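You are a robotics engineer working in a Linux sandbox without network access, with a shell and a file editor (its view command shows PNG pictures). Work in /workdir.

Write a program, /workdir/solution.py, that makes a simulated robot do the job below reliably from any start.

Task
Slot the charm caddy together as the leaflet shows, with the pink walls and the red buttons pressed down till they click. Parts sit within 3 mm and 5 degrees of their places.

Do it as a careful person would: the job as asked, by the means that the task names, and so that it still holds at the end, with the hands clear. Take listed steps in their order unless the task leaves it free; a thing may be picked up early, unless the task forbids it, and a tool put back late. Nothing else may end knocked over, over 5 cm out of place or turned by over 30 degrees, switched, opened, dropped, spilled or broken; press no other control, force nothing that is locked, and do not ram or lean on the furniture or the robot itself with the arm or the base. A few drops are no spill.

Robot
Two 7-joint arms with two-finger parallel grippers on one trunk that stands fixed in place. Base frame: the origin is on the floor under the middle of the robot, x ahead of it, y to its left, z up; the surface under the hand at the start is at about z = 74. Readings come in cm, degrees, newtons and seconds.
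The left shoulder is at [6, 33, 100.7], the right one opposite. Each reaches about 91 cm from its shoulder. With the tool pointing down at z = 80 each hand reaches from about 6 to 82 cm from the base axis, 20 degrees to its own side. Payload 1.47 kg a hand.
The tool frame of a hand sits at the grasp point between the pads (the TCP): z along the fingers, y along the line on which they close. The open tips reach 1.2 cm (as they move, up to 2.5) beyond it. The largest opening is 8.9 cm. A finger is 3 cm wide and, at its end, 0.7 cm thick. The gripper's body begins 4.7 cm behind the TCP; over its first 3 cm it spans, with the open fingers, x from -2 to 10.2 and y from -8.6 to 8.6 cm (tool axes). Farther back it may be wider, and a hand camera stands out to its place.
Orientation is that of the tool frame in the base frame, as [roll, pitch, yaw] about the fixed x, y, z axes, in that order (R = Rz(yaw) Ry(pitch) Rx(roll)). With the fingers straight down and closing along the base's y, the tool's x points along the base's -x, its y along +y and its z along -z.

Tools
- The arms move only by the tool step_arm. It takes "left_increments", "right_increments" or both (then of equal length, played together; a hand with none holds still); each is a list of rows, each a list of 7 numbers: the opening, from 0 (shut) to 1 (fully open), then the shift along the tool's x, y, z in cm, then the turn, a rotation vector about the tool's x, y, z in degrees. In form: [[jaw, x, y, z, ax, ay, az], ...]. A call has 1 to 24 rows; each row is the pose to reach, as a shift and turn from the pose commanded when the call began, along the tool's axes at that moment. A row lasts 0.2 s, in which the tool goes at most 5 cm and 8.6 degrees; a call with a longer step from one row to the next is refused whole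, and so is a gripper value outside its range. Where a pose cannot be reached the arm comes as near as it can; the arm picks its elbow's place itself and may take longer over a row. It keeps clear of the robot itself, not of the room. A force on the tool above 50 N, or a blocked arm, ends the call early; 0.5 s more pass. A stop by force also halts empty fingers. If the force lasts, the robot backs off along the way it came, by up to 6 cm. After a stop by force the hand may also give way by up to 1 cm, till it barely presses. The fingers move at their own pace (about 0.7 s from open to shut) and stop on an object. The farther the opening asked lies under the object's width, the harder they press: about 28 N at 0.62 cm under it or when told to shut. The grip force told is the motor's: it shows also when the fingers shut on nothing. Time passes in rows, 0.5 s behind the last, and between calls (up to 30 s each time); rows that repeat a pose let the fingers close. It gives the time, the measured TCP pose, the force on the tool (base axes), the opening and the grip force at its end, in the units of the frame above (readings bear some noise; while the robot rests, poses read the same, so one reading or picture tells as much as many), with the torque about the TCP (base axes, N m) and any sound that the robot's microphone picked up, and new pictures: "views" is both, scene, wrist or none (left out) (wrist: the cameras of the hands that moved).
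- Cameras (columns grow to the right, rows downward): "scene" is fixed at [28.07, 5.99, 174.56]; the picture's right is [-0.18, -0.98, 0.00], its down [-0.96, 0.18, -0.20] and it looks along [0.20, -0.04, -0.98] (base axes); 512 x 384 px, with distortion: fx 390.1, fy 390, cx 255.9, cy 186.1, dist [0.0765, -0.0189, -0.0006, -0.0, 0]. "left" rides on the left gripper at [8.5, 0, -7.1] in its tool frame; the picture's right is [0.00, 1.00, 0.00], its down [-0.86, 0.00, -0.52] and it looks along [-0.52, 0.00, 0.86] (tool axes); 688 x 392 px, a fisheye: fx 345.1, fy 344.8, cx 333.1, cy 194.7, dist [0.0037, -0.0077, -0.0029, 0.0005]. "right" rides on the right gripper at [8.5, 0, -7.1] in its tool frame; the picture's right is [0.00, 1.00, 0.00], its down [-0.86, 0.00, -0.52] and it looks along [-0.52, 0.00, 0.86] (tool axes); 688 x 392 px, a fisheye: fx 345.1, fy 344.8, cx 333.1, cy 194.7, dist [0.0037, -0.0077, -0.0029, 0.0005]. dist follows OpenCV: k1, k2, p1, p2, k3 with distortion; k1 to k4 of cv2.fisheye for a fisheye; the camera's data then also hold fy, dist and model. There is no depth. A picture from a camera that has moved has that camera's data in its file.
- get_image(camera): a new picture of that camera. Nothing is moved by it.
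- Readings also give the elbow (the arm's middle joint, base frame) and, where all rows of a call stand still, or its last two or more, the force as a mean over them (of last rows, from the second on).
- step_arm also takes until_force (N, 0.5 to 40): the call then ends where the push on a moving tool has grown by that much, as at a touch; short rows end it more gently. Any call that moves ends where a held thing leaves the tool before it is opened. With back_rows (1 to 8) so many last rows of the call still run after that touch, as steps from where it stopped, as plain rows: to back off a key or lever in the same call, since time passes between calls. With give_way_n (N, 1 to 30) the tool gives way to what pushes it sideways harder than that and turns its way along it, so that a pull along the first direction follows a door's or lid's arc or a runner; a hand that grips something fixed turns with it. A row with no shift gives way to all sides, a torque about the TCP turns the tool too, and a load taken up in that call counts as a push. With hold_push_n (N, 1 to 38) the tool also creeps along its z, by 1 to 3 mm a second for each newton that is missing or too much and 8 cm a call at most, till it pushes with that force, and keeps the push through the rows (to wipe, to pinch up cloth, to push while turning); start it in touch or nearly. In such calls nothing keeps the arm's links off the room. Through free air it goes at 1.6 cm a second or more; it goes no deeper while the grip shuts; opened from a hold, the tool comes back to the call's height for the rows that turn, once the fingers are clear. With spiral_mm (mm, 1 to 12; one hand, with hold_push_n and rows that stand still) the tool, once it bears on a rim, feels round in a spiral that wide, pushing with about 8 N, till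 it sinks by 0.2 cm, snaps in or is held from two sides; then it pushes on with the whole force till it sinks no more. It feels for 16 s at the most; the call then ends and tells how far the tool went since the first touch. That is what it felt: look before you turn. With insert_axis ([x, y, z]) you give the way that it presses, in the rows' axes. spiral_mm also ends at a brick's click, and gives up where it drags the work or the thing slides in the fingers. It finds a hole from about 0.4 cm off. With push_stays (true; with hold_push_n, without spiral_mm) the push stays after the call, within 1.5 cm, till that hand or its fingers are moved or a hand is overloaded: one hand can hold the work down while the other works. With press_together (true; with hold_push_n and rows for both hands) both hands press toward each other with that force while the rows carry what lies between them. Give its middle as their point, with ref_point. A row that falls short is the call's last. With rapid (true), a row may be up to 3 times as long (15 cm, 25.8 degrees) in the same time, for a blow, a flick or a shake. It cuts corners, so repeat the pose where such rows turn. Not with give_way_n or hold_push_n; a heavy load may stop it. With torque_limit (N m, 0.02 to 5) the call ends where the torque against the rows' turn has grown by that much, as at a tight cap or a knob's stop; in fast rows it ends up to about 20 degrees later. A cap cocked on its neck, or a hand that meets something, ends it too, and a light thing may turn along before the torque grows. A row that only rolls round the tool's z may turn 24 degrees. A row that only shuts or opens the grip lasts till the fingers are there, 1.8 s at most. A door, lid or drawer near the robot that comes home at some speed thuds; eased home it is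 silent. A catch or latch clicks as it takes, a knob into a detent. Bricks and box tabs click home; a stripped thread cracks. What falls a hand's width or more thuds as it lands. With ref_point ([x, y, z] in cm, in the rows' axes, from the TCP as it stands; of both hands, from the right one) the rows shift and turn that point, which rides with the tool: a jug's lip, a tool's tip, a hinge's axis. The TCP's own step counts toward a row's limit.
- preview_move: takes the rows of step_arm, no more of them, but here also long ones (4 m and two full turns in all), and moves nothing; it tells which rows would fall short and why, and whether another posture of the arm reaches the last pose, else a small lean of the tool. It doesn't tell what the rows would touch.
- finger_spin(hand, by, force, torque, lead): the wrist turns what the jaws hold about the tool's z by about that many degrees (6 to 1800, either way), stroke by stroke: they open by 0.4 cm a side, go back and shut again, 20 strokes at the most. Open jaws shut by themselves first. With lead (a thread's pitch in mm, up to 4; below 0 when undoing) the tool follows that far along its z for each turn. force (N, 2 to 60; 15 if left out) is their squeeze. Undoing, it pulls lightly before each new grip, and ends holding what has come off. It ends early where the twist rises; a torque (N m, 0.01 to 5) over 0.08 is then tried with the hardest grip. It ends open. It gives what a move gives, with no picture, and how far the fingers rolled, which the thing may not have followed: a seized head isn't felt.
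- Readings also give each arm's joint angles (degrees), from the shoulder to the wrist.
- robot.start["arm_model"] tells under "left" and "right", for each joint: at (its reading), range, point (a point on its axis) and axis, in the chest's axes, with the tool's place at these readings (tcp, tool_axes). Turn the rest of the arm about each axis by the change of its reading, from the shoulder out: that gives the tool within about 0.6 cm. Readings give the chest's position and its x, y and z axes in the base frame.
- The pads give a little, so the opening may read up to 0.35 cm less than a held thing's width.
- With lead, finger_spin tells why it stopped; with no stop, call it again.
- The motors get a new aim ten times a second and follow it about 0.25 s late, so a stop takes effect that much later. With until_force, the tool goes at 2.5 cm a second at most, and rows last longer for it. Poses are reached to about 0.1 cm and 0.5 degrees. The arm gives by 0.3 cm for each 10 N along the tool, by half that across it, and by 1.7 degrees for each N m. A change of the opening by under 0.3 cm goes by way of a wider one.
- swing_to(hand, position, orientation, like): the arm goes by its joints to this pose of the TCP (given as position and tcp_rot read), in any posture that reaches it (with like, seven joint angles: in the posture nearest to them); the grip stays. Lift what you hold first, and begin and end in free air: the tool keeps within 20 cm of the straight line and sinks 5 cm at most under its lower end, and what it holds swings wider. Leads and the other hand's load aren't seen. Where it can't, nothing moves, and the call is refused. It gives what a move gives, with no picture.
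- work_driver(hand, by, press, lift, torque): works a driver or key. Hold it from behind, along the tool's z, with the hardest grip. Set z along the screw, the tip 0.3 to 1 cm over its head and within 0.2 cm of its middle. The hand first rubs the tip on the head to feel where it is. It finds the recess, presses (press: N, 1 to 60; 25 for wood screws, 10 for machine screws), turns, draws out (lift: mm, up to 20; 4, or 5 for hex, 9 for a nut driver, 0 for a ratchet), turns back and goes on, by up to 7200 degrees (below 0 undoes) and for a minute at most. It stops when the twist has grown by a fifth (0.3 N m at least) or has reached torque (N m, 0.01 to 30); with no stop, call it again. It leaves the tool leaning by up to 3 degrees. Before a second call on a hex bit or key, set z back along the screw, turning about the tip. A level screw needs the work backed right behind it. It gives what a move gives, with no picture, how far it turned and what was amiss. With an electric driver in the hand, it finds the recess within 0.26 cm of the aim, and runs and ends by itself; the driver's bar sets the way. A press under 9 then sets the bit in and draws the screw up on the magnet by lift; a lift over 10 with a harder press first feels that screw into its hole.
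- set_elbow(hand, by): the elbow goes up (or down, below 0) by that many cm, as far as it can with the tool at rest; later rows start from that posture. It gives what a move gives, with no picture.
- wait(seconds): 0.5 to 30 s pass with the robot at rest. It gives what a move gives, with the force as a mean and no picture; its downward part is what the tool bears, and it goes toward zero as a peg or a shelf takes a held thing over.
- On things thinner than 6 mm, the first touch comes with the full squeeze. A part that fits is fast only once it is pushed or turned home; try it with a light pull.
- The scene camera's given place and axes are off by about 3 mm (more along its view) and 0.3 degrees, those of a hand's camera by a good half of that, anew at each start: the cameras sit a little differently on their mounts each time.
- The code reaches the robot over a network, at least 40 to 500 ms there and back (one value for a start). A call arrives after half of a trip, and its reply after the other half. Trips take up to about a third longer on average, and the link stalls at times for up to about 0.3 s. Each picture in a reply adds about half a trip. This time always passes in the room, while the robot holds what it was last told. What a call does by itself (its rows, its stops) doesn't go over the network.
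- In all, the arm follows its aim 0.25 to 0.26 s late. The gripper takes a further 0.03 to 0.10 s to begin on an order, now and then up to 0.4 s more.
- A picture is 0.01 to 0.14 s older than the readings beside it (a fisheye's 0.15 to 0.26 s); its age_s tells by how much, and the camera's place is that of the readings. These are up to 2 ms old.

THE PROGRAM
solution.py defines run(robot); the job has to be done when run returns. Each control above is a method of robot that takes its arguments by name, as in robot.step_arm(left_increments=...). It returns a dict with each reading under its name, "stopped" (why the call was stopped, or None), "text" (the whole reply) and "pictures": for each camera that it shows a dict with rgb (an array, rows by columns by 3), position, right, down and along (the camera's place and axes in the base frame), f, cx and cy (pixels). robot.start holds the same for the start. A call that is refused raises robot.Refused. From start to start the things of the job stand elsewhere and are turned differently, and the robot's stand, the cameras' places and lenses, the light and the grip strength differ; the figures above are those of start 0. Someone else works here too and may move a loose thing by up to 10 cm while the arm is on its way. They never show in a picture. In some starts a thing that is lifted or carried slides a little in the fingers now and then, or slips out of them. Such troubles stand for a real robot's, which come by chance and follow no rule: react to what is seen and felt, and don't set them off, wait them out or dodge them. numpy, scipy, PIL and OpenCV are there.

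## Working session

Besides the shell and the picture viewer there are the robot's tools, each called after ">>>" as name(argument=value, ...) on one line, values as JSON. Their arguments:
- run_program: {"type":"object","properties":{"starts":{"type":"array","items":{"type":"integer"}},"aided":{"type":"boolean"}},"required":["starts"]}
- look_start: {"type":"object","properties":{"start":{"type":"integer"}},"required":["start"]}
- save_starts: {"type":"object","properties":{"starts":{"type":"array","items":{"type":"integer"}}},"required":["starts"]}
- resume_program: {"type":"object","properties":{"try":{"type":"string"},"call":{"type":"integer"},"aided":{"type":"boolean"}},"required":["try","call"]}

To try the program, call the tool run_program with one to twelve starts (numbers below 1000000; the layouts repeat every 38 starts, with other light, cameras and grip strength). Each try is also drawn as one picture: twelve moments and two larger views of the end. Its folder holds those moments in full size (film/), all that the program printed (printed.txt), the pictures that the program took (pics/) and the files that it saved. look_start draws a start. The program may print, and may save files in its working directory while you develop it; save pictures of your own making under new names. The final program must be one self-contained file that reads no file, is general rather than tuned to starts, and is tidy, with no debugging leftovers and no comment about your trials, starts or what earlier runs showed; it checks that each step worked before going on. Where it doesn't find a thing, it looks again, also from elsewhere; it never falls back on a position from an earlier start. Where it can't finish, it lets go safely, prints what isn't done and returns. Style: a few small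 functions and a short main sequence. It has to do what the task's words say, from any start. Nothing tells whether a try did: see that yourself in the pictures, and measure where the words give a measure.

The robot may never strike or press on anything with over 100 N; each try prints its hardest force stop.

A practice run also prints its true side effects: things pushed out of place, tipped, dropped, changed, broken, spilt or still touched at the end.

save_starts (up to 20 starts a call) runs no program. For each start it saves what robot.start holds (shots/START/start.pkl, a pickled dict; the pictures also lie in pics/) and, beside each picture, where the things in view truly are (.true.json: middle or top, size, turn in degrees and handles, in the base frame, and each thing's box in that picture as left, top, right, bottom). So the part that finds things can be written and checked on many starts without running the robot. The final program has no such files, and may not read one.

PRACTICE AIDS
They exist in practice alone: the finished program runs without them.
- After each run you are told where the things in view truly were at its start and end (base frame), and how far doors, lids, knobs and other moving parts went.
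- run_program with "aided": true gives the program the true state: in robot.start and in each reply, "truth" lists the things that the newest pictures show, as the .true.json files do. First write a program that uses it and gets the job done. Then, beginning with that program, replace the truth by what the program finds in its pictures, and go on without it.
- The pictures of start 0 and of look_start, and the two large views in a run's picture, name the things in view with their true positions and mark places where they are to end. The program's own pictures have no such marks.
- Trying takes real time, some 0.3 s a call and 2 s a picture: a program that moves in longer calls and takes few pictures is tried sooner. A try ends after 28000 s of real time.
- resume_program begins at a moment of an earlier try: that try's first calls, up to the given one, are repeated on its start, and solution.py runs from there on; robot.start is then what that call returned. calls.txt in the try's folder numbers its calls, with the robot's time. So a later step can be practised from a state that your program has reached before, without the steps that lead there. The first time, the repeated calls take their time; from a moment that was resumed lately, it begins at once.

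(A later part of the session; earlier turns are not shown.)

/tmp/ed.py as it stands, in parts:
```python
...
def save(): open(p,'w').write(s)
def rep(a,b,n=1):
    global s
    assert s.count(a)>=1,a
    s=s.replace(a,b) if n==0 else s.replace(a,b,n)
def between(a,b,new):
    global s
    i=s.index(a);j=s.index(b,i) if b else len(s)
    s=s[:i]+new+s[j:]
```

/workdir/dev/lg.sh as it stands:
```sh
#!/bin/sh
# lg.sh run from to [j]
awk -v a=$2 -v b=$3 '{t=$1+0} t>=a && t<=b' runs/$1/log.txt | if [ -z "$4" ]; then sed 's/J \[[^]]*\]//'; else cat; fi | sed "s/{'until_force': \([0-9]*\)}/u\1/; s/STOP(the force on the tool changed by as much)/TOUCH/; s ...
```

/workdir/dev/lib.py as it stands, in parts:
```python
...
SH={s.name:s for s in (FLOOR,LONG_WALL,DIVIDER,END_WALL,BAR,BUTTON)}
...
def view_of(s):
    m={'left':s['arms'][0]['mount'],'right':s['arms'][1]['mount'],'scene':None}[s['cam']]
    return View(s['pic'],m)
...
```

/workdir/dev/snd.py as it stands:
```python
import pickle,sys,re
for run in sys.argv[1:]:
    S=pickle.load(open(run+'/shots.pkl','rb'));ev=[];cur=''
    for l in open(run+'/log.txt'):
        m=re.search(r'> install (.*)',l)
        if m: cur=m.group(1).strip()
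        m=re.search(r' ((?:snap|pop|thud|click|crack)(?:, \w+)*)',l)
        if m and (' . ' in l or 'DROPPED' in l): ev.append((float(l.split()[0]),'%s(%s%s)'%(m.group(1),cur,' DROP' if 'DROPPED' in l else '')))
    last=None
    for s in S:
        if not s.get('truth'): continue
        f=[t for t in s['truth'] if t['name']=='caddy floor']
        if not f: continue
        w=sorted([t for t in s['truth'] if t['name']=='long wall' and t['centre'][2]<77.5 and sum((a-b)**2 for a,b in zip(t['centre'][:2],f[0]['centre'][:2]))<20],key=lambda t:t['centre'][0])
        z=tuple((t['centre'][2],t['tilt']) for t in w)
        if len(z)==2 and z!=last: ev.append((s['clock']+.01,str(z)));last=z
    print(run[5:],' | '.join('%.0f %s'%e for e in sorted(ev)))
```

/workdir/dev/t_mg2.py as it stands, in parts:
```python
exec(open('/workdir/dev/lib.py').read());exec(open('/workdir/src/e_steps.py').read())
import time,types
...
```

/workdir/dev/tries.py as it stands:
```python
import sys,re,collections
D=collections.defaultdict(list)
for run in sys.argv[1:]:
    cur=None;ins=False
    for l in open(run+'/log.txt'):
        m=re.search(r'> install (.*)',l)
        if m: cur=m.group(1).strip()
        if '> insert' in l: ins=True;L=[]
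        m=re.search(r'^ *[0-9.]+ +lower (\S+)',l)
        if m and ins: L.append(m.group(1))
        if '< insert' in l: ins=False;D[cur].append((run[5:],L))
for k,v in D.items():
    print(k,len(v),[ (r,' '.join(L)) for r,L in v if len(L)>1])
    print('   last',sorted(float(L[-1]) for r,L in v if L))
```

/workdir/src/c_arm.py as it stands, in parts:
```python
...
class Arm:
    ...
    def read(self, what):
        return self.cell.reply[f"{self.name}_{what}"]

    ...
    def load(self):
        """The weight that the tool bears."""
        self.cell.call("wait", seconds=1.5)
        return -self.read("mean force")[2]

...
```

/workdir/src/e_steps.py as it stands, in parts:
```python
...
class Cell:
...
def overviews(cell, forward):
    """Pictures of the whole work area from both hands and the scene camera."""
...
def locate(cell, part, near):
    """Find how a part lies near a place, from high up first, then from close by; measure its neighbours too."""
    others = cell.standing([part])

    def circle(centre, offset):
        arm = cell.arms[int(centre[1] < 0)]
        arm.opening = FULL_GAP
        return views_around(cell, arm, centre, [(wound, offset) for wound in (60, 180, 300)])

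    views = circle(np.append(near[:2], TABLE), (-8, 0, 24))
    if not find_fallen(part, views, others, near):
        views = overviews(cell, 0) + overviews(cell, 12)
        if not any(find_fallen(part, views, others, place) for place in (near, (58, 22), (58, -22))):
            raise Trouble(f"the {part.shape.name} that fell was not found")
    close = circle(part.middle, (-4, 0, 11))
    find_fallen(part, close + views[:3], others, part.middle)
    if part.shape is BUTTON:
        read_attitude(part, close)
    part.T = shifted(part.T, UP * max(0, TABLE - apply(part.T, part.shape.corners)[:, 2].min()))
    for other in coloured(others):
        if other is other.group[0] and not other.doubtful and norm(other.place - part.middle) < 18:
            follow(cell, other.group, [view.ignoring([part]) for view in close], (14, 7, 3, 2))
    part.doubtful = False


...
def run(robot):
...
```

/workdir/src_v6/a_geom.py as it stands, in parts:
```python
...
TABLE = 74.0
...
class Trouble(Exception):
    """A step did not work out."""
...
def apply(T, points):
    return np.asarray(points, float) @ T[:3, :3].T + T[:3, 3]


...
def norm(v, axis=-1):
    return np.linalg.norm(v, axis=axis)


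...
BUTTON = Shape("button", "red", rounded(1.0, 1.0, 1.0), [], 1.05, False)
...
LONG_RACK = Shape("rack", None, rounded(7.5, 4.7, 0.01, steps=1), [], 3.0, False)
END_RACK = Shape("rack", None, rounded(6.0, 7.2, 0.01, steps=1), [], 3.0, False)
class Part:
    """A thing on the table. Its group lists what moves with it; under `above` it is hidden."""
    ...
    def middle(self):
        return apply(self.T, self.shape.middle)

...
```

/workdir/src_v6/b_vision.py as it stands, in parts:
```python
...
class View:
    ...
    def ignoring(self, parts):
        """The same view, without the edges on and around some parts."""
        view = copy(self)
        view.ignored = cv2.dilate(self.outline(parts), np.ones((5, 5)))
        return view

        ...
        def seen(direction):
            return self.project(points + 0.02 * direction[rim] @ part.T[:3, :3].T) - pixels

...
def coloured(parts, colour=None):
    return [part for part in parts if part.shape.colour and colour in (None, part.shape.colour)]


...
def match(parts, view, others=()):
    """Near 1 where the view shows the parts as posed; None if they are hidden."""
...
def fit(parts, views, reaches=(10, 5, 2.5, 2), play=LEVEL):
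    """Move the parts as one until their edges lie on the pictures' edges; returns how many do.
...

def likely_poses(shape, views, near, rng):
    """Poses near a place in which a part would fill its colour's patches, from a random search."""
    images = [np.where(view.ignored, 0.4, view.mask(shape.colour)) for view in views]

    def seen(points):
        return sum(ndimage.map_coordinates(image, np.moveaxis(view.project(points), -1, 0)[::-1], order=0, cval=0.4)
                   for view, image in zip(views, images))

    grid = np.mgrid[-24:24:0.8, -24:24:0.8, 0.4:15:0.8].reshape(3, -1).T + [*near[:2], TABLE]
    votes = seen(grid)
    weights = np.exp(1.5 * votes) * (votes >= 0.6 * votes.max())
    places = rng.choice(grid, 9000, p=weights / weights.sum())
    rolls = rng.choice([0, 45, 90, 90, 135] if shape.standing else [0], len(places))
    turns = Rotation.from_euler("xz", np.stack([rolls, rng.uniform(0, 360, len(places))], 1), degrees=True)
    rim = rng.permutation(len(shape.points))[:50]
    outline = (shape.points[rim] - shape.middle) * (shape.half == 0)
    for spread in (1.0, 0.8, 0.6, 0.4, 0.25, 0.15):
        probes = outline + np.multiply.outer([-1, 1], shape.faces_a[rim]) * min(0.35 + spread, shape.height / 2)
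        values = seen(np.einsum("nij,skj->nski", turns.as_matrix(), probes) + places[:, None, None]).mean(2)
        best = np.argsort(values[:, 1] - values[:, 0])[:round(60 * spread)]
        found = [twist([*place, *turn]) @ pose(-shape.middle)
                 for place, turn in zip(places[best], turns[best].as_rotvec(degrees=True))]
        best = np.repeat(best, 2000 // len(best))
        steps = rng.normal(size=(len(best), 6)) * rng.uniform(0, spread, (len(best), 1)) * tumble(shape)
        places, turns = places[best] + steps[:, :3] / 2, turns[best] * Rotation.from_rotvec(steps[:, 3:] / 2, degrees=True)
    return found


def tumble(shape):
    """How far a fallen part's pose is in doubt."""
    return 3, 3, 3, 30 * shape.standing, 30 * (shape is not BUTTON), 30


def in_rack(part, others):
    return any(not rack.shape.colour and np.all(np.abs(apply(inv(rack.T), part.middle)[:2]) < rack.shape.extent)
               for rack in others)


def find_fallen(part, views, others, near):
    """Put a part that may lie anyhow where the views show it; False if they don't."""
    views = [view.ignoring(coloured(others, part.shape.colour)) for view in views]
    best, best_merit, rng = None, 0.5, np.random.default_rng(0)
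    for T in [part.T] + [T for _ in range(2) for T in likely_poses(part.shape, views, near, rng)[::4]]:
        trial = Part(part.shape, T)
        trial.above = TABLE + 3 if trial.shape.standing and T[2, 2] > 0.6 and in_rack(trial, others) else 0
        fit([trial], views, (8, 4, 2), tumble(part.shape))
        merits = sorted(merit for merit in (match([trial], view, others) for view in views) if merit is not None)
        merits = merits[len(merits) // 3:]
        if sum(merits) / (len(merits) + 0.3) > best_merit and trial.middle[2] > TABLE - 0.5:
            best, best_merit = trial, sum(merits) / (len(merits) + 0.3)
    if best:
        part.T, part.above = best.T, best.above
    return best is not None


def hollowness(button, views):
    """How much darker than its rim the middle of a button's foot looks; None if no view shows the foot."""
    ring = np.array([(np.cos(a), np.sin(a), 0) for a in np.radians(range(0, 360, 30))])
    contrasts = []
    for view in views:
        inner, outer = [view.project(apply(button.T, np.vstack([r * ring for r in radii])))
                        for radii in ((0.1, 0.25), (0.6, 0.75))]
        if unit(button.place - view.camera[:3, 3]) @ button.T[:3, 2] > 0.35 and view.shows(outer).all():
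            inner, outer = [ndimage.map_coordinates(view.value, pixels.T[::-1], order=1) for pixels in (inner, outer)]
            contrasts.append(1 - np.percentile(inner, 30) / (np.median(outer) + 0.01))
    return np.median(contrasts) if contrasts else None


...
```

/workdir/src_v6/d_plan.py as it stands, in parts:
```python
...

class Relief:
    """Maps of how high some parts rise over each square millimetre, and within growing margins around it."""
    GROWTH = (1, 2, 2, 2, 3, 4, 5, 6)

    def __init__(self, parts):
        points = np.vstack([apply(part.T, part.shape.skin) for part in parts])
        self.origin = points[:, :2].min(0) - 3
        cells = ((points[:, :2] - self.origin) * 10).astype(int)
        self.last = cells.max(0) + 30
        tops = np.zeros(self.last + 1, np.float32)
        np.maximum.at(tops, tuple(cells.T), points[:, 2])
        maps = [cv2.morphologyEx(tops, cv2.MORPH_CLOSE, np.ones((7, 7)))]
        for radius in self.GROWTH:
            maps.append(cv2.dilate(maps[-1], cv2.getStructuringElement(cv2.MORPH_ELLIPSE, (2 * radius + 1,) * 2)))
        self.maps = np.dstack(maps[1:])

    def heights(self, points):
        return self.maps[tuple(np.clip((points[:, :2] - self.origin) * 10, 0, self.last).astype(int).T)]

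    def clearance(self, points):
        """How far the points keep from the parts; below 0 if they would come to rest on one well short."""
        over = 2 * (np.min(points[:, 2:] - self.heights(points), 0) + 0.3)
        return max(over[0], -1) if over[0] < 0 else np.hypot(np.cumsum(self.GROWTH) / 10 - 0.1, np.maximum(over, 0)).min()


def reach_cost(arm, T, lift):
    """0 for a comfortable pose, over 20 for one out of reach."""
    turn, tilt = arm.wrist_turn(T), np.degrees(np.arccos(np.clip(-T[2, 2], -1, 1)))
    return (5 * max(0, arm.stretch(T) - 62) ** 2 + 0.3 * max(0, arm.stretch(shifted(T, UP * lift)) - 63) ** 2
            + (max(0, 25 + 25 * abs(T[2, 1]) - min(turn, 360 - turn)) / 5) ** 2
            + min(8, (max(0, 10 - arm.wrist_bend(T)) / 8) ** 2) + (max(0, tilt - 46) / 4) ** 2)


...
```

```bash
cd /workdir; python3 dev/snd.py runs/023_* | cut -c1-700; python3 dev/tries.py runs/023_* | grep -v last; grep -h "click_home\|< press" runs/023_*/log.txt | grep -v "True clicks" | head; dev/lg.sh 023_start32 430 1000 | grep -v "pic \|lookout\|set_elbow\|hollow" | grep -v " \. [lr] .*[^H] *$" | sed 's/ERR\[floor.*//' | cut -c1-170 | head -80
```

```text
023_start28 233 snap(long wall) | 294 snap(long wall) | 308 ((77.1, 0), (77.1, 0)) | 565 snap(button) | 574 pop(button) | 576 snap(button) | 627 snap(button) | 633 pop(button) | 634 snap(button)
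023_start32 127 snap(long wall) | 222 snap(long wall) | 235 ((77.1, 0), (77.1, 0)) | 489 thud(button DROP)
023_start34 89 thud(long wall DROP) | 166 snap(long wall) | 437 snap(long wall) | 451 ((77.1, 0), (77.1, 0)) | 771 snap(button) | 828 snap(button) | 834 pop(button) | 835 snap(button) | 837 pop(button) | 838 snap(button)
023_start36 141 snap(long wall) | 211 snap(long wall) | 228 ((77.1, 0), (77.1, 0)) | 559 snap(button) | 566 pop(button) | 568 snap(button) | 629 snap(button)
long wall 8 [('023_start28', '0.74 -0.16'), ('023_start32', '0.93 0.10'), ('023_start32', '0.92 1.01 0.37')]
divider 4 []
end wall 8 [('023_start34', '2.47 2.47 -0.01'), ('023_start36', '2.57 0.09')]
handle bar 4 []
button 6 []
 431.4 grip True
 431.4 > insert left 
 442.8 sighting match 0.94 [52.8 0.54 74. ] y82.0 
 442.8 measure_grip same held ERR[handle bar [ 0.04 -0.04 -0.02] 0.2 tilt1] 
 446.9 sighting match 0.94 [52.79 0.56 74. ] y82.0 
 446.9 measure_grip same held ERR[handle bar [ 0.04 -0.06 -0.03] 0.2 tilt1] 
 455.3 lower 0.16
 455.3 < insert 0.16093256828456504
 458.8 > confirm left handle bar 
 458.8 sighting match 0.95 [52.85 0.55 74. ] y82.2 
 458.8 match 0.9496070272769301
 458.8 < confirm True
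 458.8 click_home True clicks 2
 458.8 > install button
 458.8 choose button right cost 0.4 lean 0 open 3.9 at [ 64.39 -27.06 76.63] y-120.0 in part [0. 0. 2.63] goal [53.83 7.68 89.03] y-97.8
 458.8 > take_aim right button 
 470.3 sighting match 0.96 [ 64.63 -26.71 74. ] y-0.0 ERR[button [ 0.03 -0.21 -0.17] 0.0 tilt0]
 475.3 sighting match 0.97 [ 64.7 -26.65 74. ] y-0.0 ERR[button [ 0.1 -0.15 -0.17] 0.0 tilt0]
 477.0 < take_aim TrueERR[button [ 0.08 -0.16 -0.17] 0.0 tilt0]
 484.0 grip True
 484.0 > insert right 
 489.3 DROPPED [56.99 -2.36 93.74] stopped in row 11 (right hand): the held thing left the tool; the commanded pose is now the measured one thud
 492.8 > locate button 
 505.3 find_fallen False [56.97 -2.41 91.62] tilt 0 ERR[button [-13.6 23.34 16.83] 0.0 tilt0]
 555.9 find_fallen True [80.31 11.78 84.93] tilt 0 ERR[button [-21.85 -24.87 10.23] 0.0 tilt0]
 578.5 find_fallen True [80.06 11.92 85.23] tilt 0 ERR[button [ 28.45 -17.16 10.53] 0.0 tilt0]
 578.5 < locate [80.03 11.89 85.26] up [-1. 0. -0.] above 0 ERR[button [ 32.99 -10.56 -3.63] 0.0 tilt0]
 578.5 choose button right cost 31.3 lean -61 open 3.9 at [77.61 11.79 85.85] y-0.0 in part [-0.1 -0.58 2.95] goal [54.23 7.24 89.35] y-47.8
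 578.5 choose button left cost 0.9 lean -40 open 4.0 at [78.9 11.89 87.2 ] y-0.0 in part [ 0. -1.94 1.66] goal [78.9 11.89 87.2 ] y-0.0
 604.5 grip False
 604.5 > locate button 
 617.4 find_fallen True [80.37 11.8 85.17] tilt 90 ERR[button [ 32.9 -10.47 -3.97] 0.0 tilt0]
 634.0 find_fallen True [80.37 11.78 85.18] tilt 90 ERR[button [ 32.88 -10.48 -3.97] 0.0 tilt0]
 634.0 < locate [80.44 11.77 85.08] up [-1. 0. -0.] above 0 ERR[button [ 32.87 -10.38 -4.04] 0.0 tilt0]
 634.0 choose button right cost 31.3 lean -61 open 3.9 at [78.01 11.66 85.66] y-0.0 in part [-0.1 -0.58 2.95] goal [54.23 7.24 89.35] y-47.8
 634.0 choose button left cost 2.7 lean 48 open 4.0 at [78.99 11.77 86.84] y180.0 in part [ 0. -1.76 1.97] goal [78.99 11.77 86.84] y180.0
 658.7 grip False
 658.7 > locate button 
 673.3 find_fallen True [80.77 11.8 85.19] tilt 90 ERR[button [ 32.9 -10.49 -4.37] 0.0 tilt0]
 693.6 find_fallen True [80.75 11.81 85.25] tilt 90 ERR[button [ 32.91 -10.55 -4.35] 0.0 tilt0]
 693.6 < locate [80.76 11.86 85.29] up [0. 0. 1.] above 0 ERR[button [ 4.36 32.96 10.59] 0.0 tilt0]
 693.6 choose button left cost 3.0 lean 20 open 3.9 at [80.49 11.96 87.69] y160.0 in part [-0.27 0.1 2.93] goal [53.58 7.81 89.33] y152.2
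 717.8 grip False
 717.8 > locate button 
 732.0 find_fallen True [81.11 11.76 85.26] tilt 0 ERR[button [24.51 22.39 10.56] 0.0 tilt0]
 750.3 find_fallen True [81.19 11.81 85.19] tilt 0 ERR[button [11.11 31.34 10.49] 0.0 tilt0]
 750.3 < locate [81.08 12. 85.41] up [0.17 0.98 0. ] above 0 ERR[button [ 1.14 10.71 33.41] 0.0 tilt0]
 750.3 choose button left cost 61.8 lean 35 open 3.9 at [81.05 14.47 85.79] y80.0 in part [0.45 0.38 2.95] goal [53.33 7.37 89.35] y32.2
 750.3 choose button left cost 411.4 lean -40 open 4.0 at [81.27 13.12 87.35] y-100.0 in part [0. 1.94 1.66] goal [81.27 13.12 87.35] y-100.0
 750.3 > make_room button
 750.3 choose button left cost 0.8 lean 27 open 0.0 at [80.35 12.87 89.22] y129.8 in part [0.87 3.81 1.26] goal [68.13 8.42 89.22] y129.8
 750.3 > slide button 
 779.4 < make_room True
 779.4 > locate button 
 793.0 find_fallen True [81.29 11.8 85.17] tilt 0 ERR[button [-23.85 23.19 10.47] 0.0 tilt0]
 810.7 find_fallen True [81.26 11.81 85.2 ] tilt 0 ERR[button [-22.63 24.38 10.5 ] 0.0 tilt0]
 810.7 < locate [81.22 11.84 85.25] up [0. 0. 1.] above 0 ERR[button [ 4.82 32.94 10.55] 0.0 tilt0]
 810.7 choose button left cost 3.9 lean 27 open 3.9 at [80.77 12.22 87.67] y140.0 in part [-0.45 0.38 2.95] goal [53.43 8.12 89.35] y132.2
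 832.4 grip False
 832.4 > locate button 
 846.2 find_fallen True [82.25 11.7 85.22] tilt 0 ERR[button [-11.77 -31.17 10.52] 0.0 tilt0]
 862.9 find_fallen True [82.26 11.73 85.26] tilt 0 ERR[button [-28.07 18.01 10.56] 0.0 tilt0]
 862.9 < locate [82.25 11.76 85.3 ] up [0. 0. 1.] above 0 ERR[button [ 5.85 32.86 10.6 ] 0.0 tilt0]
 862.9 choose button left cost 3.9 lean 27 open 3.9 at [81.66 11.76 87.72] y180.0 in part [-0.59 0. 2.95] goal [53.24 7.76 89.35] y172.2
 885.2 grip False
 885.2 > locate button 
 899.2 find_fallen True [82.29 11.69 85.23] tilt 0 ERR[button [17.73 28.2 10.53] 0.0 tilt0]
 917.3 find_fallen True [82.3 11.72 85.24] tilt 0 ERR[button [-27.83 18.37 10.54] 0.0 tilt0]
 917.3 < locate [82.29 11.77 85.26] up [0. 0. 1.] above 0 ERR[button [ 5.89 32.87 10.56] 0.0 tilt0]
 917.3 choose button left cost 5.1 lean -27 open 3.9 at [81.84 12.15 87.69] y-40.0 in part [-0.45 0.38 2.95] goal [53.43 8.12 89.35] y-47.8
 937.0 grip False
 937.0 > locate button 
 949.2 find_fallen True [83.02 11.58 85.16] tilt 0 ERR[button [19.17 27.28 10.46] 0.0 tilt0]
 965.8 find_fallen True [82.96 11.63 85.24] tilt 0 ERR[button [ 27.88 -18.37 10.54] 0.0 tilt0]
 965.8 < locate [82.9 11.67 85.32] up [0. 0. 1.] above 0 ERR[button [ 6.5 32.77 10.62] 0.0 tilt0]
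 965.8 choose button left cost 7.0 lean -27 open 3.9 at [82.3 11.67 87.75] y-0.0 in part [-0.59 0. 2.95] goal [53.24 7.76 89.35] y-7.8
 993.3 grip False
 993.3 > locate button 
```

```bash
cd /workdir && python3 - <<'X'
import pickle
S=pickle.load(open('runs/023_start32/shots.pkl','rb'))
for i,s in enumerate(S):
    if 480<s['clock']<620 or i>len(S)-3: print(i,s['cam'],round(s['clock']),[(t['centre'],t['tilt']) for t in s['truth'] if t['name']=='locking button'],[t['centre'] for t in s['truth'] if t['name']=='leaflet'])
X
dev/lg.sh 023_start32 484 493 | cut -c1-150
```

```text
60 right 496 [([65.5, -29.2, 75.0], 90), ([76.4, -21.1, 74.7], 0)] [[83.4, 10.2, 87.3]]
61 right 501 [([65.5, -29.2, 75.0], 90), ([76.4, -21.1, 74.7], 0)] [[83.4, 10.2, 87.3]]
62 right 505 [([65.5, -29.2, 75.0], 90), ([76.4, -21.1, 74.7], 0)] [[83.4, 10.2, 87.3]]
63 left 521 [([65.5, -29.2, 75.0], 90), ([76.4, -21.1, 74.7], 0)] [[83.4, 10.2, 87.3]]
64 right 535 [([65.5, -29.2, 75.0], 90), ([76.4, -21.1, 74.7], 0)] []
65 scene 540 [([65.5, -29.2, 75.0], 90), ([76.4, -21.1, 74.7], 0)] []
66 left 544 [([65.5, -29.2, 75.0], 90), ([76.4, -21.1, 74.7], 0)] [[83.4, 10.2, 87.3]]
67 right 552 [([65.5, -29.2, 75.0], 90), ([76.4, -21.1, 74.7], 0)] [[83.4, 10.2, 87.3]]
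68 scene 556 [([65.5, -29.2, 75.0], 90), ([76.4, -21.1, 74.7], 0)] []
69 left 569 [([65.5, -29.2, 75.0], 90), ([76.4, -21.1, 74.7], 0)] [[83.4, 10.2, 87.3]]
70 left 574 [([65.5, -29.2, 75.0], 90), ([76.4, -21.1, 74.7], 0)] [[83.4, 10.2, 87.3]]
71 left 578 [([65.5, -29.2, 75.0], 90), ([76.4, -21.1, 74.7], 0)] [[83.4, 10.2, 87.3]]
72 left 608 [([65.5, -29.2, 75.0], 90), ([76.4, -21.1, 74.7], 0)] [[83.7, 10.1, 87.3]]
73 left 613 [([65.5, -29.2, 75.0], 90), ([76.4, -21.1, 74.7], 0)] [[83.7, 10.1, 87.3]]
74 left 617 [([65.5, -29.2, 75.0], 90), ([76.4, -21.1, 74.7], 0)] [[83.7, 10.1, 87.3]]
202 left 1868 [([65.5, -29.2, 75.0], 90), ([76.4, -21.1, 74.7], 0)] [[89.2, 9.4, 87.3]]
203 left 1873 [([65.5, -29.2, 75.0], 90), ([76.4, -21.1, 74.7], 0)] [[89.2, 9.4, 87.3]]
 484.0 . r 6 [ 64.69 -26.58 79.54] y-120 e0.12/0.0 F [0.2, 0.0, -0.5] g2.02 held ERR[button [-0.04 -0.12 -0.18] 0.0 tilt0]
 484.0 grip True
 484.0 > insert right 
 486.6 . r 10 [ 64.86 -26.52 91.37] y-120 e0.21/0.3 F [0.1, 0.7, 0.4] g2.02 held ERR[button [-0.07 -0.07 -0.15] 0.0 tilt0]
 489.3 DROPPED [56.99 -2.36 93.74] stopped in row 11 (right hand): the held thing left the tool; the commanded pose is now the measured one thud
 490.8 . r 2 [57.18 -2.69 93.7 ] y-105 e0.38/0.5 F [0.3, -0.5, -0.1] g3.79 
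 492.8 . r 7 [57.08 -2.74 99.61] y-105 e0.14/0.0 F [-0.7, 0.2, 0.5] g3.79 
 492.8 > locate button 
```

```bash
cd /workdir && cat dev/t_rec.py; ls dev; grep -h -A14 "> locate" runs/0[12]*/log.txt | grep "find_fallen False" | cut -c1-140 | head -20; for r in runs/01[3-9]*/log.txt runs/02*/log.txt; do awk -v r=$r '/> locate/{n=0} /find_fallen/{n++; if ($3=="False") print r, n, $0}' $r; done | cut -c1-170 | sed 's/  */ /g' | head -30
```

```text
# plans for parts that really fell in earlier runs
__name__='x';exec(open('/workdir/dev/t_plan.py').read())
SH={s.name:s for s in (FLOOR,LONG_WALL,DIVIDER,END_WALL,BAR,BUTTON)}
import re
def d(pl,p): return 'none' if pl.arm is None else '%s cost %.0f lean %.0f open %.1f in %s %s'%(pl.arm.name,pl.cost,lean_of(p.T@pl.grasp.T),pl.grasp.opening,pl.grasp.T[:3,3],'right' if pl.goal is None else (pl.goal-p.T)[:3,3])
for run in sys.argv[1:]:
    S=pickle.load(open(run+'/shots.pkl','rb'));L=open(run+'/log.txt').read().split('\n');last=None
    for k,l in enumerate(L):
        if '< locate' not in l: continue
        mid=np.array(re.search(r'\[(.*?)\]',l).group(1).split(),float)
        if last is not None and norm(mid-last)<1: continue
        last=mid
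        nxt=[x for x in L[k:] if ' pic ' in x]
        if not nxt: continue
        s=S[int(nxt[0].split()[2])];c=Cell(Rb)
        for p,(n,T,ab) in zip(c.parts,s['parts']): p.T,p.above=T,ab
        for j in s['placed'][1:]: c.parts[j].join(c.floor.group)
        p=min(coloured(c.parts),key=lambda p:norm(p.middle-mid))
        if norm(p.middle-mid)>1 or p in c.floor.group: continue
        p.join([]);p.handled=True
        c.back=82;c.bench=cv2.convexHull(np.vstack([c.obstacles()[:,:2],[(40,-20),(40,30)]]).astype(np.float32))
        t0=time.time();pl=plan_pick(c,p)
        print(run[5:],p.shape.name,p.middle,'tilt %.0f'%np.degrees(np.arccos(p.T[2,2])),d(pl,p),'%.0fs'%(time.time()-t0))
        if pl.cost>HOPELESS:
            t0=time.time();nb=neighbour_in_the_way(c,p)
            print('     neighbour',nb and (nb[0].shape.name,nb[0].place,d(nb[1],nb[0])),'drag',d(plan_drag(c,p),p),'%.0fs'%(time.time()-t0))
crop.py
data.py
debug.py
e1.py
e2.py
e3.py
e4.py
e5.py
geo.py
inject.py
lg.sh
lib.py
lib0.py
rec.sh
sh.py
snd.py
sum.sh
t_btn.py
t_fallen.py
t_grip.py
t_hand.py
t_hover.py
t_j6.py
t_meet.py
t_mg.py
t_mg2.py
t_moved.py
t_plan.py
t_press.py
t_rec.py
t_search.py
t_slide.py
tries.py
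variants.py
x_all.py
x_back.py
x_drop.py
x_flip.py
x_pop.py
 158.9     find_fallen False [ 32.01  42.09 100.61] tilt 0 ERR[long wall [-24.2  -32.33  22.2 ] 20.0 tilt61]
1367.0     find_fallen False [ 31.69  42.44 100.68] tilt 10 ERR[button [-13.05  53.35  17.59] 0.0 tilt0]
 100.9     find_fallen False [ 31.82  41.95 101.16] tilt 0 ERR[long wall [34.91 16.67 22.76] 54.7 tilt0]
 514.8     find_fallen False [ 32.05 -41.64  98.79] tilt 0 ERR[end wall [ 15.51 -30.88  17.25] 77.4 tilt0]
1267.3     find_fallen False [ 32.29  42.41 100.73] tilt 0 ERR[button [47.45 25.21 25.9 ] 0.0 tilt0]
 505.3     find_fallen False [56.97 -2.41 91.62] tilt 0 ERR[button [-13.6   23.34  16.83] 0.0 tilt0]
runs/016_start12/log.txt 1 158.9 find_fallen False [ 32.01 42.09 100.61] tilt 0 ERR[long wall [-24.2 -32.33 22.2 ] 20.0 tilt61]
runs/016_start12/log.txt 2 213.8 find_fallen False [ 32.01 42.09 100.61] tilt 0 ERR[long wall [-24.2 -32.33 22.2 ] 20.0 tilt61]
runs/016_start13/log.txt 1 1367.0 find_fallen False [ 31.69 42.44 100.68] tilt 10 ERR[button [-13.05 53.35 17.59] 0.0 tilt0]
runs/016_start13/log.txt 2 1427.5 find_fallen False [ 31.69 42.44 100.68] tilt 10 ERR[button [-13.05 53.35 17.59] 0.0 tilt0]
runs/016_start14/log.txt 1 100.9 find_fallen False [ 31.82 41.95 101.16] tilt 0 ERR[long wall [34.91 16.67 22.76] 54.7 tilt0]
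runs/016_start14/log.txt 2 140.1 find_fallen False [ 31.82 41.95 101.16] tilt 0 ERR[long wall [34.91 16.67 22.76] 54.7 tilt0]
runs/016_start14/log.txt 1 514.8 find_fallen False [ 32.05 -41.64 98.79] tilt 0 ERR[end wall [ 15.51 -30.88 17.25] 77.4 tilt0]
runs/016_start14/log.txt 2 555.6 find_fallen False [ 32.05 -41.64 98.79] tilt 0 ERR[end wall [ 15.51 -30.88 17.25] 77.4 tilt0]
runs/016_start14/log.txt 3 555.6 find_fallen False [ 32.05 -41.64 98.79] tilt 0 ERR[end wall [ 15.51 -30.88 17.25] 77.4 tilt0]
runs/016_start14/log.txt 1 1267.3 find_fallen False [ 32.29 42.41 100.73] tilt 0 ERR[button [47.45 25.21 25.9 ] 0.0 tilt0]
runs/016_start14/log.txt 2 1320.2 find_fallen False [ 32.29 42.41 100.73] tilt 0 ERR[button [47.45 25.21 25.9 ] 0.0 tilt0]
runs/016_start14/log.txt 3 1320.2 find_fallen False [ 32.29 42.41 100.73] tilt 0 ERR[button [47.45 25.21 25.9 ] 0.0 tilt0]
runs/023_start32/log.txt 1 505.3 find_fallen False [56.97 -2.41 91.62] tilt 0 ERR[button [-13.6 23.34 16.83] 0.0 tilt0]
```

```bash
cd /workdir && cat > /tmp/e3.py <<'X'
exec(open('/tmp/ed.py').read())
load('d_plan.py')
i=s.index('class Relief:');j=s.index('def reach_cost')
relief=s[i:j];s=s[:i]+s[j:]
save()
load('a_geom.py')
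s=s.rstrip('\n')+'\n\n\n'+relief.rstrip('\n')+'\n'
save()
load('b_vision.py')
rep('''def likely_poses(shape, views, near, rng):''','''def likely_poses(shape, views, near, relief, rng):''')
rep('''    votes = seen(grid)
''','''    radius = norm(shape.corners - shape.middle).max()
    grid = grid[grid[:, 2] < np.maximum(TABLE, relief.heights(grid)[:, -1]) + radius + 1]
    votes = seen(grid)
''')
between('def find_fallen(','def hollowness','''def supported(part, relief):
    """Whether a part rests on the table or on other parts, unlike its pictures on the leaflet."""
    points = apply(part.T, part.shape.points)
    return part.middle[2] > TABLE - 0.5 and min(points[:, 2].min() - TABLE, relief.clearance(points)) < 1.5


def find_fallen(part, views, others, places):
    """Put a part that may lie anyhow, near one of some places, where the views show it; False if they don't."""
    views = [view.ignoring(coloured(others, part.shape.colour)) for view in views]
    best, best_merit, relief, rng = None, 0.5, Relief(others), np.random.default_rng(0)
    for T in [part.T] + [T for near in 2 * places for T in likely_poses(part.shape, views, near, relief, rng)[::4]]:
        trial = Part(part.shape, T)
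        trial.above = TABLE + 3 if trial.shape.standing and T[2, 2] > 0.6 and in_rack(trial, others) else 0
        fit([trial], views, (8, 4, 2), tumble(part.shape))
        merits = sorted(merit for merit in (match([trial], view, others) for view in views) if merit is not None)
        merits = merits[len(merits) // 3:]
        if sum(merits) / (len(merits) + 0.3) > best_merit and supported(trial, relief):
            best, best_merit = trial, sum(merits) / (len(merits) + 0.3)
    if best:
        part.T, part.above = best.T, best.above
    return best is not None


''')
save()
load('e_steps.py')
between('    views = circle(np.append(near[:2], TABLE)','    if part.shape is BUTTON:\n        read_att','''    for places in ([near], [near, (58, 22), (58, -22)]):
        views = circle(np.append(near[:2], TABLE), (-8, 0, 24)) if len(places) == 1 else overviews(cell, 0) + overviews(cell, 12)
        if find_fallen(part, views, others, places):
            close = circle(part.middle, (-4, 0, 11))
            if find_fallen(part, close + views[:3], others, [part.middle]):
                break
    else:
        raise Trouble(f"the {part.shape.name} that fell was not found")
''')
save()
X
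python3 /tmp/e3.py && ./build.sh && cat > dev/t_loc.py <<'X'
# first stage of every recorded locate, again
exec(open('/workdir/dev/lib.py').read())
import re,time
from multiprocessing import Pool
NM={'long wall':'long wall','divider':'divider','end wall':'end wall','handle bar':'handle bar','button':'locking button'}
def one(run):
    S=pickle.load(open(run+'/shots.pkl','rb'));L=open(run+'/log.txt').read().split('\n');out=[];prev=None
    for k,l in enumerate(L):
        if '> locate' not in l: continue
        if not any('DROPPED' in x for x in L[max(0,k-4):k]): continue
        name=l.split('locate')[1].strip()
        idx=[int(x.split()[2]) for x in L[k:k+200] if ' pic ' in x][:9]
        s=S[idx[0]];ps=[Part(SH[n],T,a) for n,T,a in s['parts']]
        [p for p in ps if p.shape is LONG_RACK][1].shape=END_RACK
        part=max([p for j,p in enumerate(ps) if p.shape.name==name and j not in s['placed']],key=lambda p:p.middle[2])
        others=[p for p in ps if p is not part];near=part.middle;t0=time.time()
        r=find_fallen(part,[view_of(S[i]) for i in idx[:3]],others,[near]);st=1
        if not r and S[idx[5]]['cam']=='scene':
            r=find_fallen(part,[view_of(S[i]) for i in idx[3:9]],others,[near,(58,22),(58,-22)]);st=2
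        tr=[t for i in idx for t in S[i]['truth'] or [] if t['name']==NM[name]]
        t=min(tr,key=lambda t:norm(t['centre']-part.middle))
        out.append('%s %s %s stage %d %s err %.2f tilt %.0f/%d  %.0fs'%(run[5:],name,r,st,part.middle,norm(t['centre']-part.middle),np.degrees(np.arccos(np.clip(part.T[2,2],-1,1))),t['tilt'],time.time()-t0))
    return out
if __name__=='__main__':
    for o in Pool(2).imap(one,sys.argv[1:]):
        for l in o: print(l,flush=True)
X
time python3 dev/t_loc.py runs/023_start3[24] runs/022_start26 runs/020_start3[135] runs/018_start26 runs/017_start1[34] runs/016_* runs/015_* 2>&1 | tail -70
```

```text
023_start32 button True stage 2 [ 65.53 -29.67  74.7 ] err 0.55 tilt 0/90  43s
023_start34 long wall True stage 1 [61.72 17.32 77.91] err 0.11 tilt 1/0  11s
023_start34 long wall True stage 1 [55.93  9.37 75.24] err 0.10 tilt 90/90  8s
022_start26 long wall True stage 1 [69.35 37.82 78.3 ] err 0.14 tilt 60/61  9s
022_start26 long wall True stage 1 [66.42 10.64 75.15] err 0.16 tilt 87/90  13s
022_start26 long wall True stage 1 [67.44 13.34 77.81] err 0.12 tilt 1/0  10s
022_start26 long wall True stage 1 [70.31 13.72 75.14] err 0.10 tilt 110/108  10s
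022_start26 long wall True stage 1 [73.63 15.49 74.26] err 0.14 tilt 91/90  8s
020_start31 handle bar True stage 1 [62.88 23.42 74.44] err 0.10 tilt 0/0  7s
020_start33 end wall True stage 1 [ 60.62 -29.76  81.13] err 0.22 tilt 0/0  9s
020_start35 button True stage 1 [43.95 -9.06 74.86] err 0.26 tilt 0/180  7s
018_start26 button True stage 1 [58.31 10.4  75.  ] err 0.22 tilt 0/123  7s
018_start26 button True stage 1 [54.39  0.46 74.83] err 0.13 tilt 0/180  5s
017_start13 long wall True stage 1 [51.34  8.39 75.11] err 0.11 tilt 98/95  8s
017_start13 handle bar True stage 1 [41.78  1.65 74.47] err 0.07 tilt 0/0  5s
017_start14 handle bar True stage 1 [45.12  3.77 74.43] err 0.08 tilt 0/0  6s
016_start12 long wall True stage 2 [71.35 32.39 78.13] err 0.30 tilt 61/61  27s
016_start13 long wall True stage 1 [53.21 28.29 74.96] err 0.14 tilt 99/102  5s
016_start13 long wall True stage 1 [53.52 27.17 74.99] err 0.14 tilt 106/103  5s
016_start13 divider True stage 1 [ 58.36 -15.92  81.12] err 6.06 tilt 97/38  5s
016_start13 end wall True stage 1 [62.52 -7.17 77.84] err 0.17 tilt 54/54  7s
016_start13 end wall True stage 1 [62.75 -7.86 76.79] err 0.07 tilt 66/66  10s
016_start13 handle bar False stage 1 [ 32.09  41.84 101.15] err 44.58 tilt 0/0  9s
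016_start13 button True stage 2 [71.34  9.25 74.27] err 0.49 tilt 0/0  35s
016_start14 long wall True stage 2 [70.82  4.74 75.1 ] err 0.14 tilt 102/99  42s
016_start14 divider True stage 1 [ 60.28 -26.15  80.22] err 5.26 tilt 99/90  7s
016_start14 end wall True stage 2 [57.99 -8.7  78.63] err 0.11 tilt 48/47  43s
016_start14 divider True stage 1 [ 46.38 -18.22  76.44] err 0.06 tilt 0/0  12s
016_start14 end wall True stage 1 [ 48.21 -14.77  79.98] err 0.16 tilt 0/0  13s
016_start14 handle bar True stage 1 [45.15  3.88 74.37] err 0.16 tilt 0/0  8s
016_start14 button True stage 2 [ 43.19 -10.08  74.8 ] err 0.24 tilt 0/0  45s
016_start14 button True stage 1 [ 38.4  -12.15  74.42] err 0.30 tilt 0/0  11s
016_start15 long wall True stage 1 [55.85 29.52 75.09] err 0.10 tilt 107/104  7s
016_start15 divider False stage 1 [31.73 41.95 99.23] err 65.01 tilt 34/100  6s
016_start15 end wall True stage 1 [66.74  2.56 77.6 ] err 2.56 tilt 115/92  7s
015_start12 long wall True stage 1 [68.37 31.66 79.72] err 0.20 tilt 1/0  7s
015_start12 long wall True stage 1 [71.02 33.71 78.35] err 0.09 tilt 60/61  7s
015_start13 long wall True stage 1 [63.31 31.13 77.99] err 0.11 tilt 0/0  11s
015_start13 divider True stage 1 [63.23 -5.35 74.27] err 0.16 tilt 89/90  9s
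015_start14 long wall True stage 1 [73.66 14.2  74.91] err 0.12 tilt 92/90  7s
015_start14 divider True stage 1 [ 63.37 -20.4   79.41] err 0.10 tilt 6/7  6s
015_start15 long wall True stage 1 [62.51 31.5  78.01] err 0.09 tilt 0/0  7s
real	4m57.864s
user	6m5.356s
sys	2m40.149s
```

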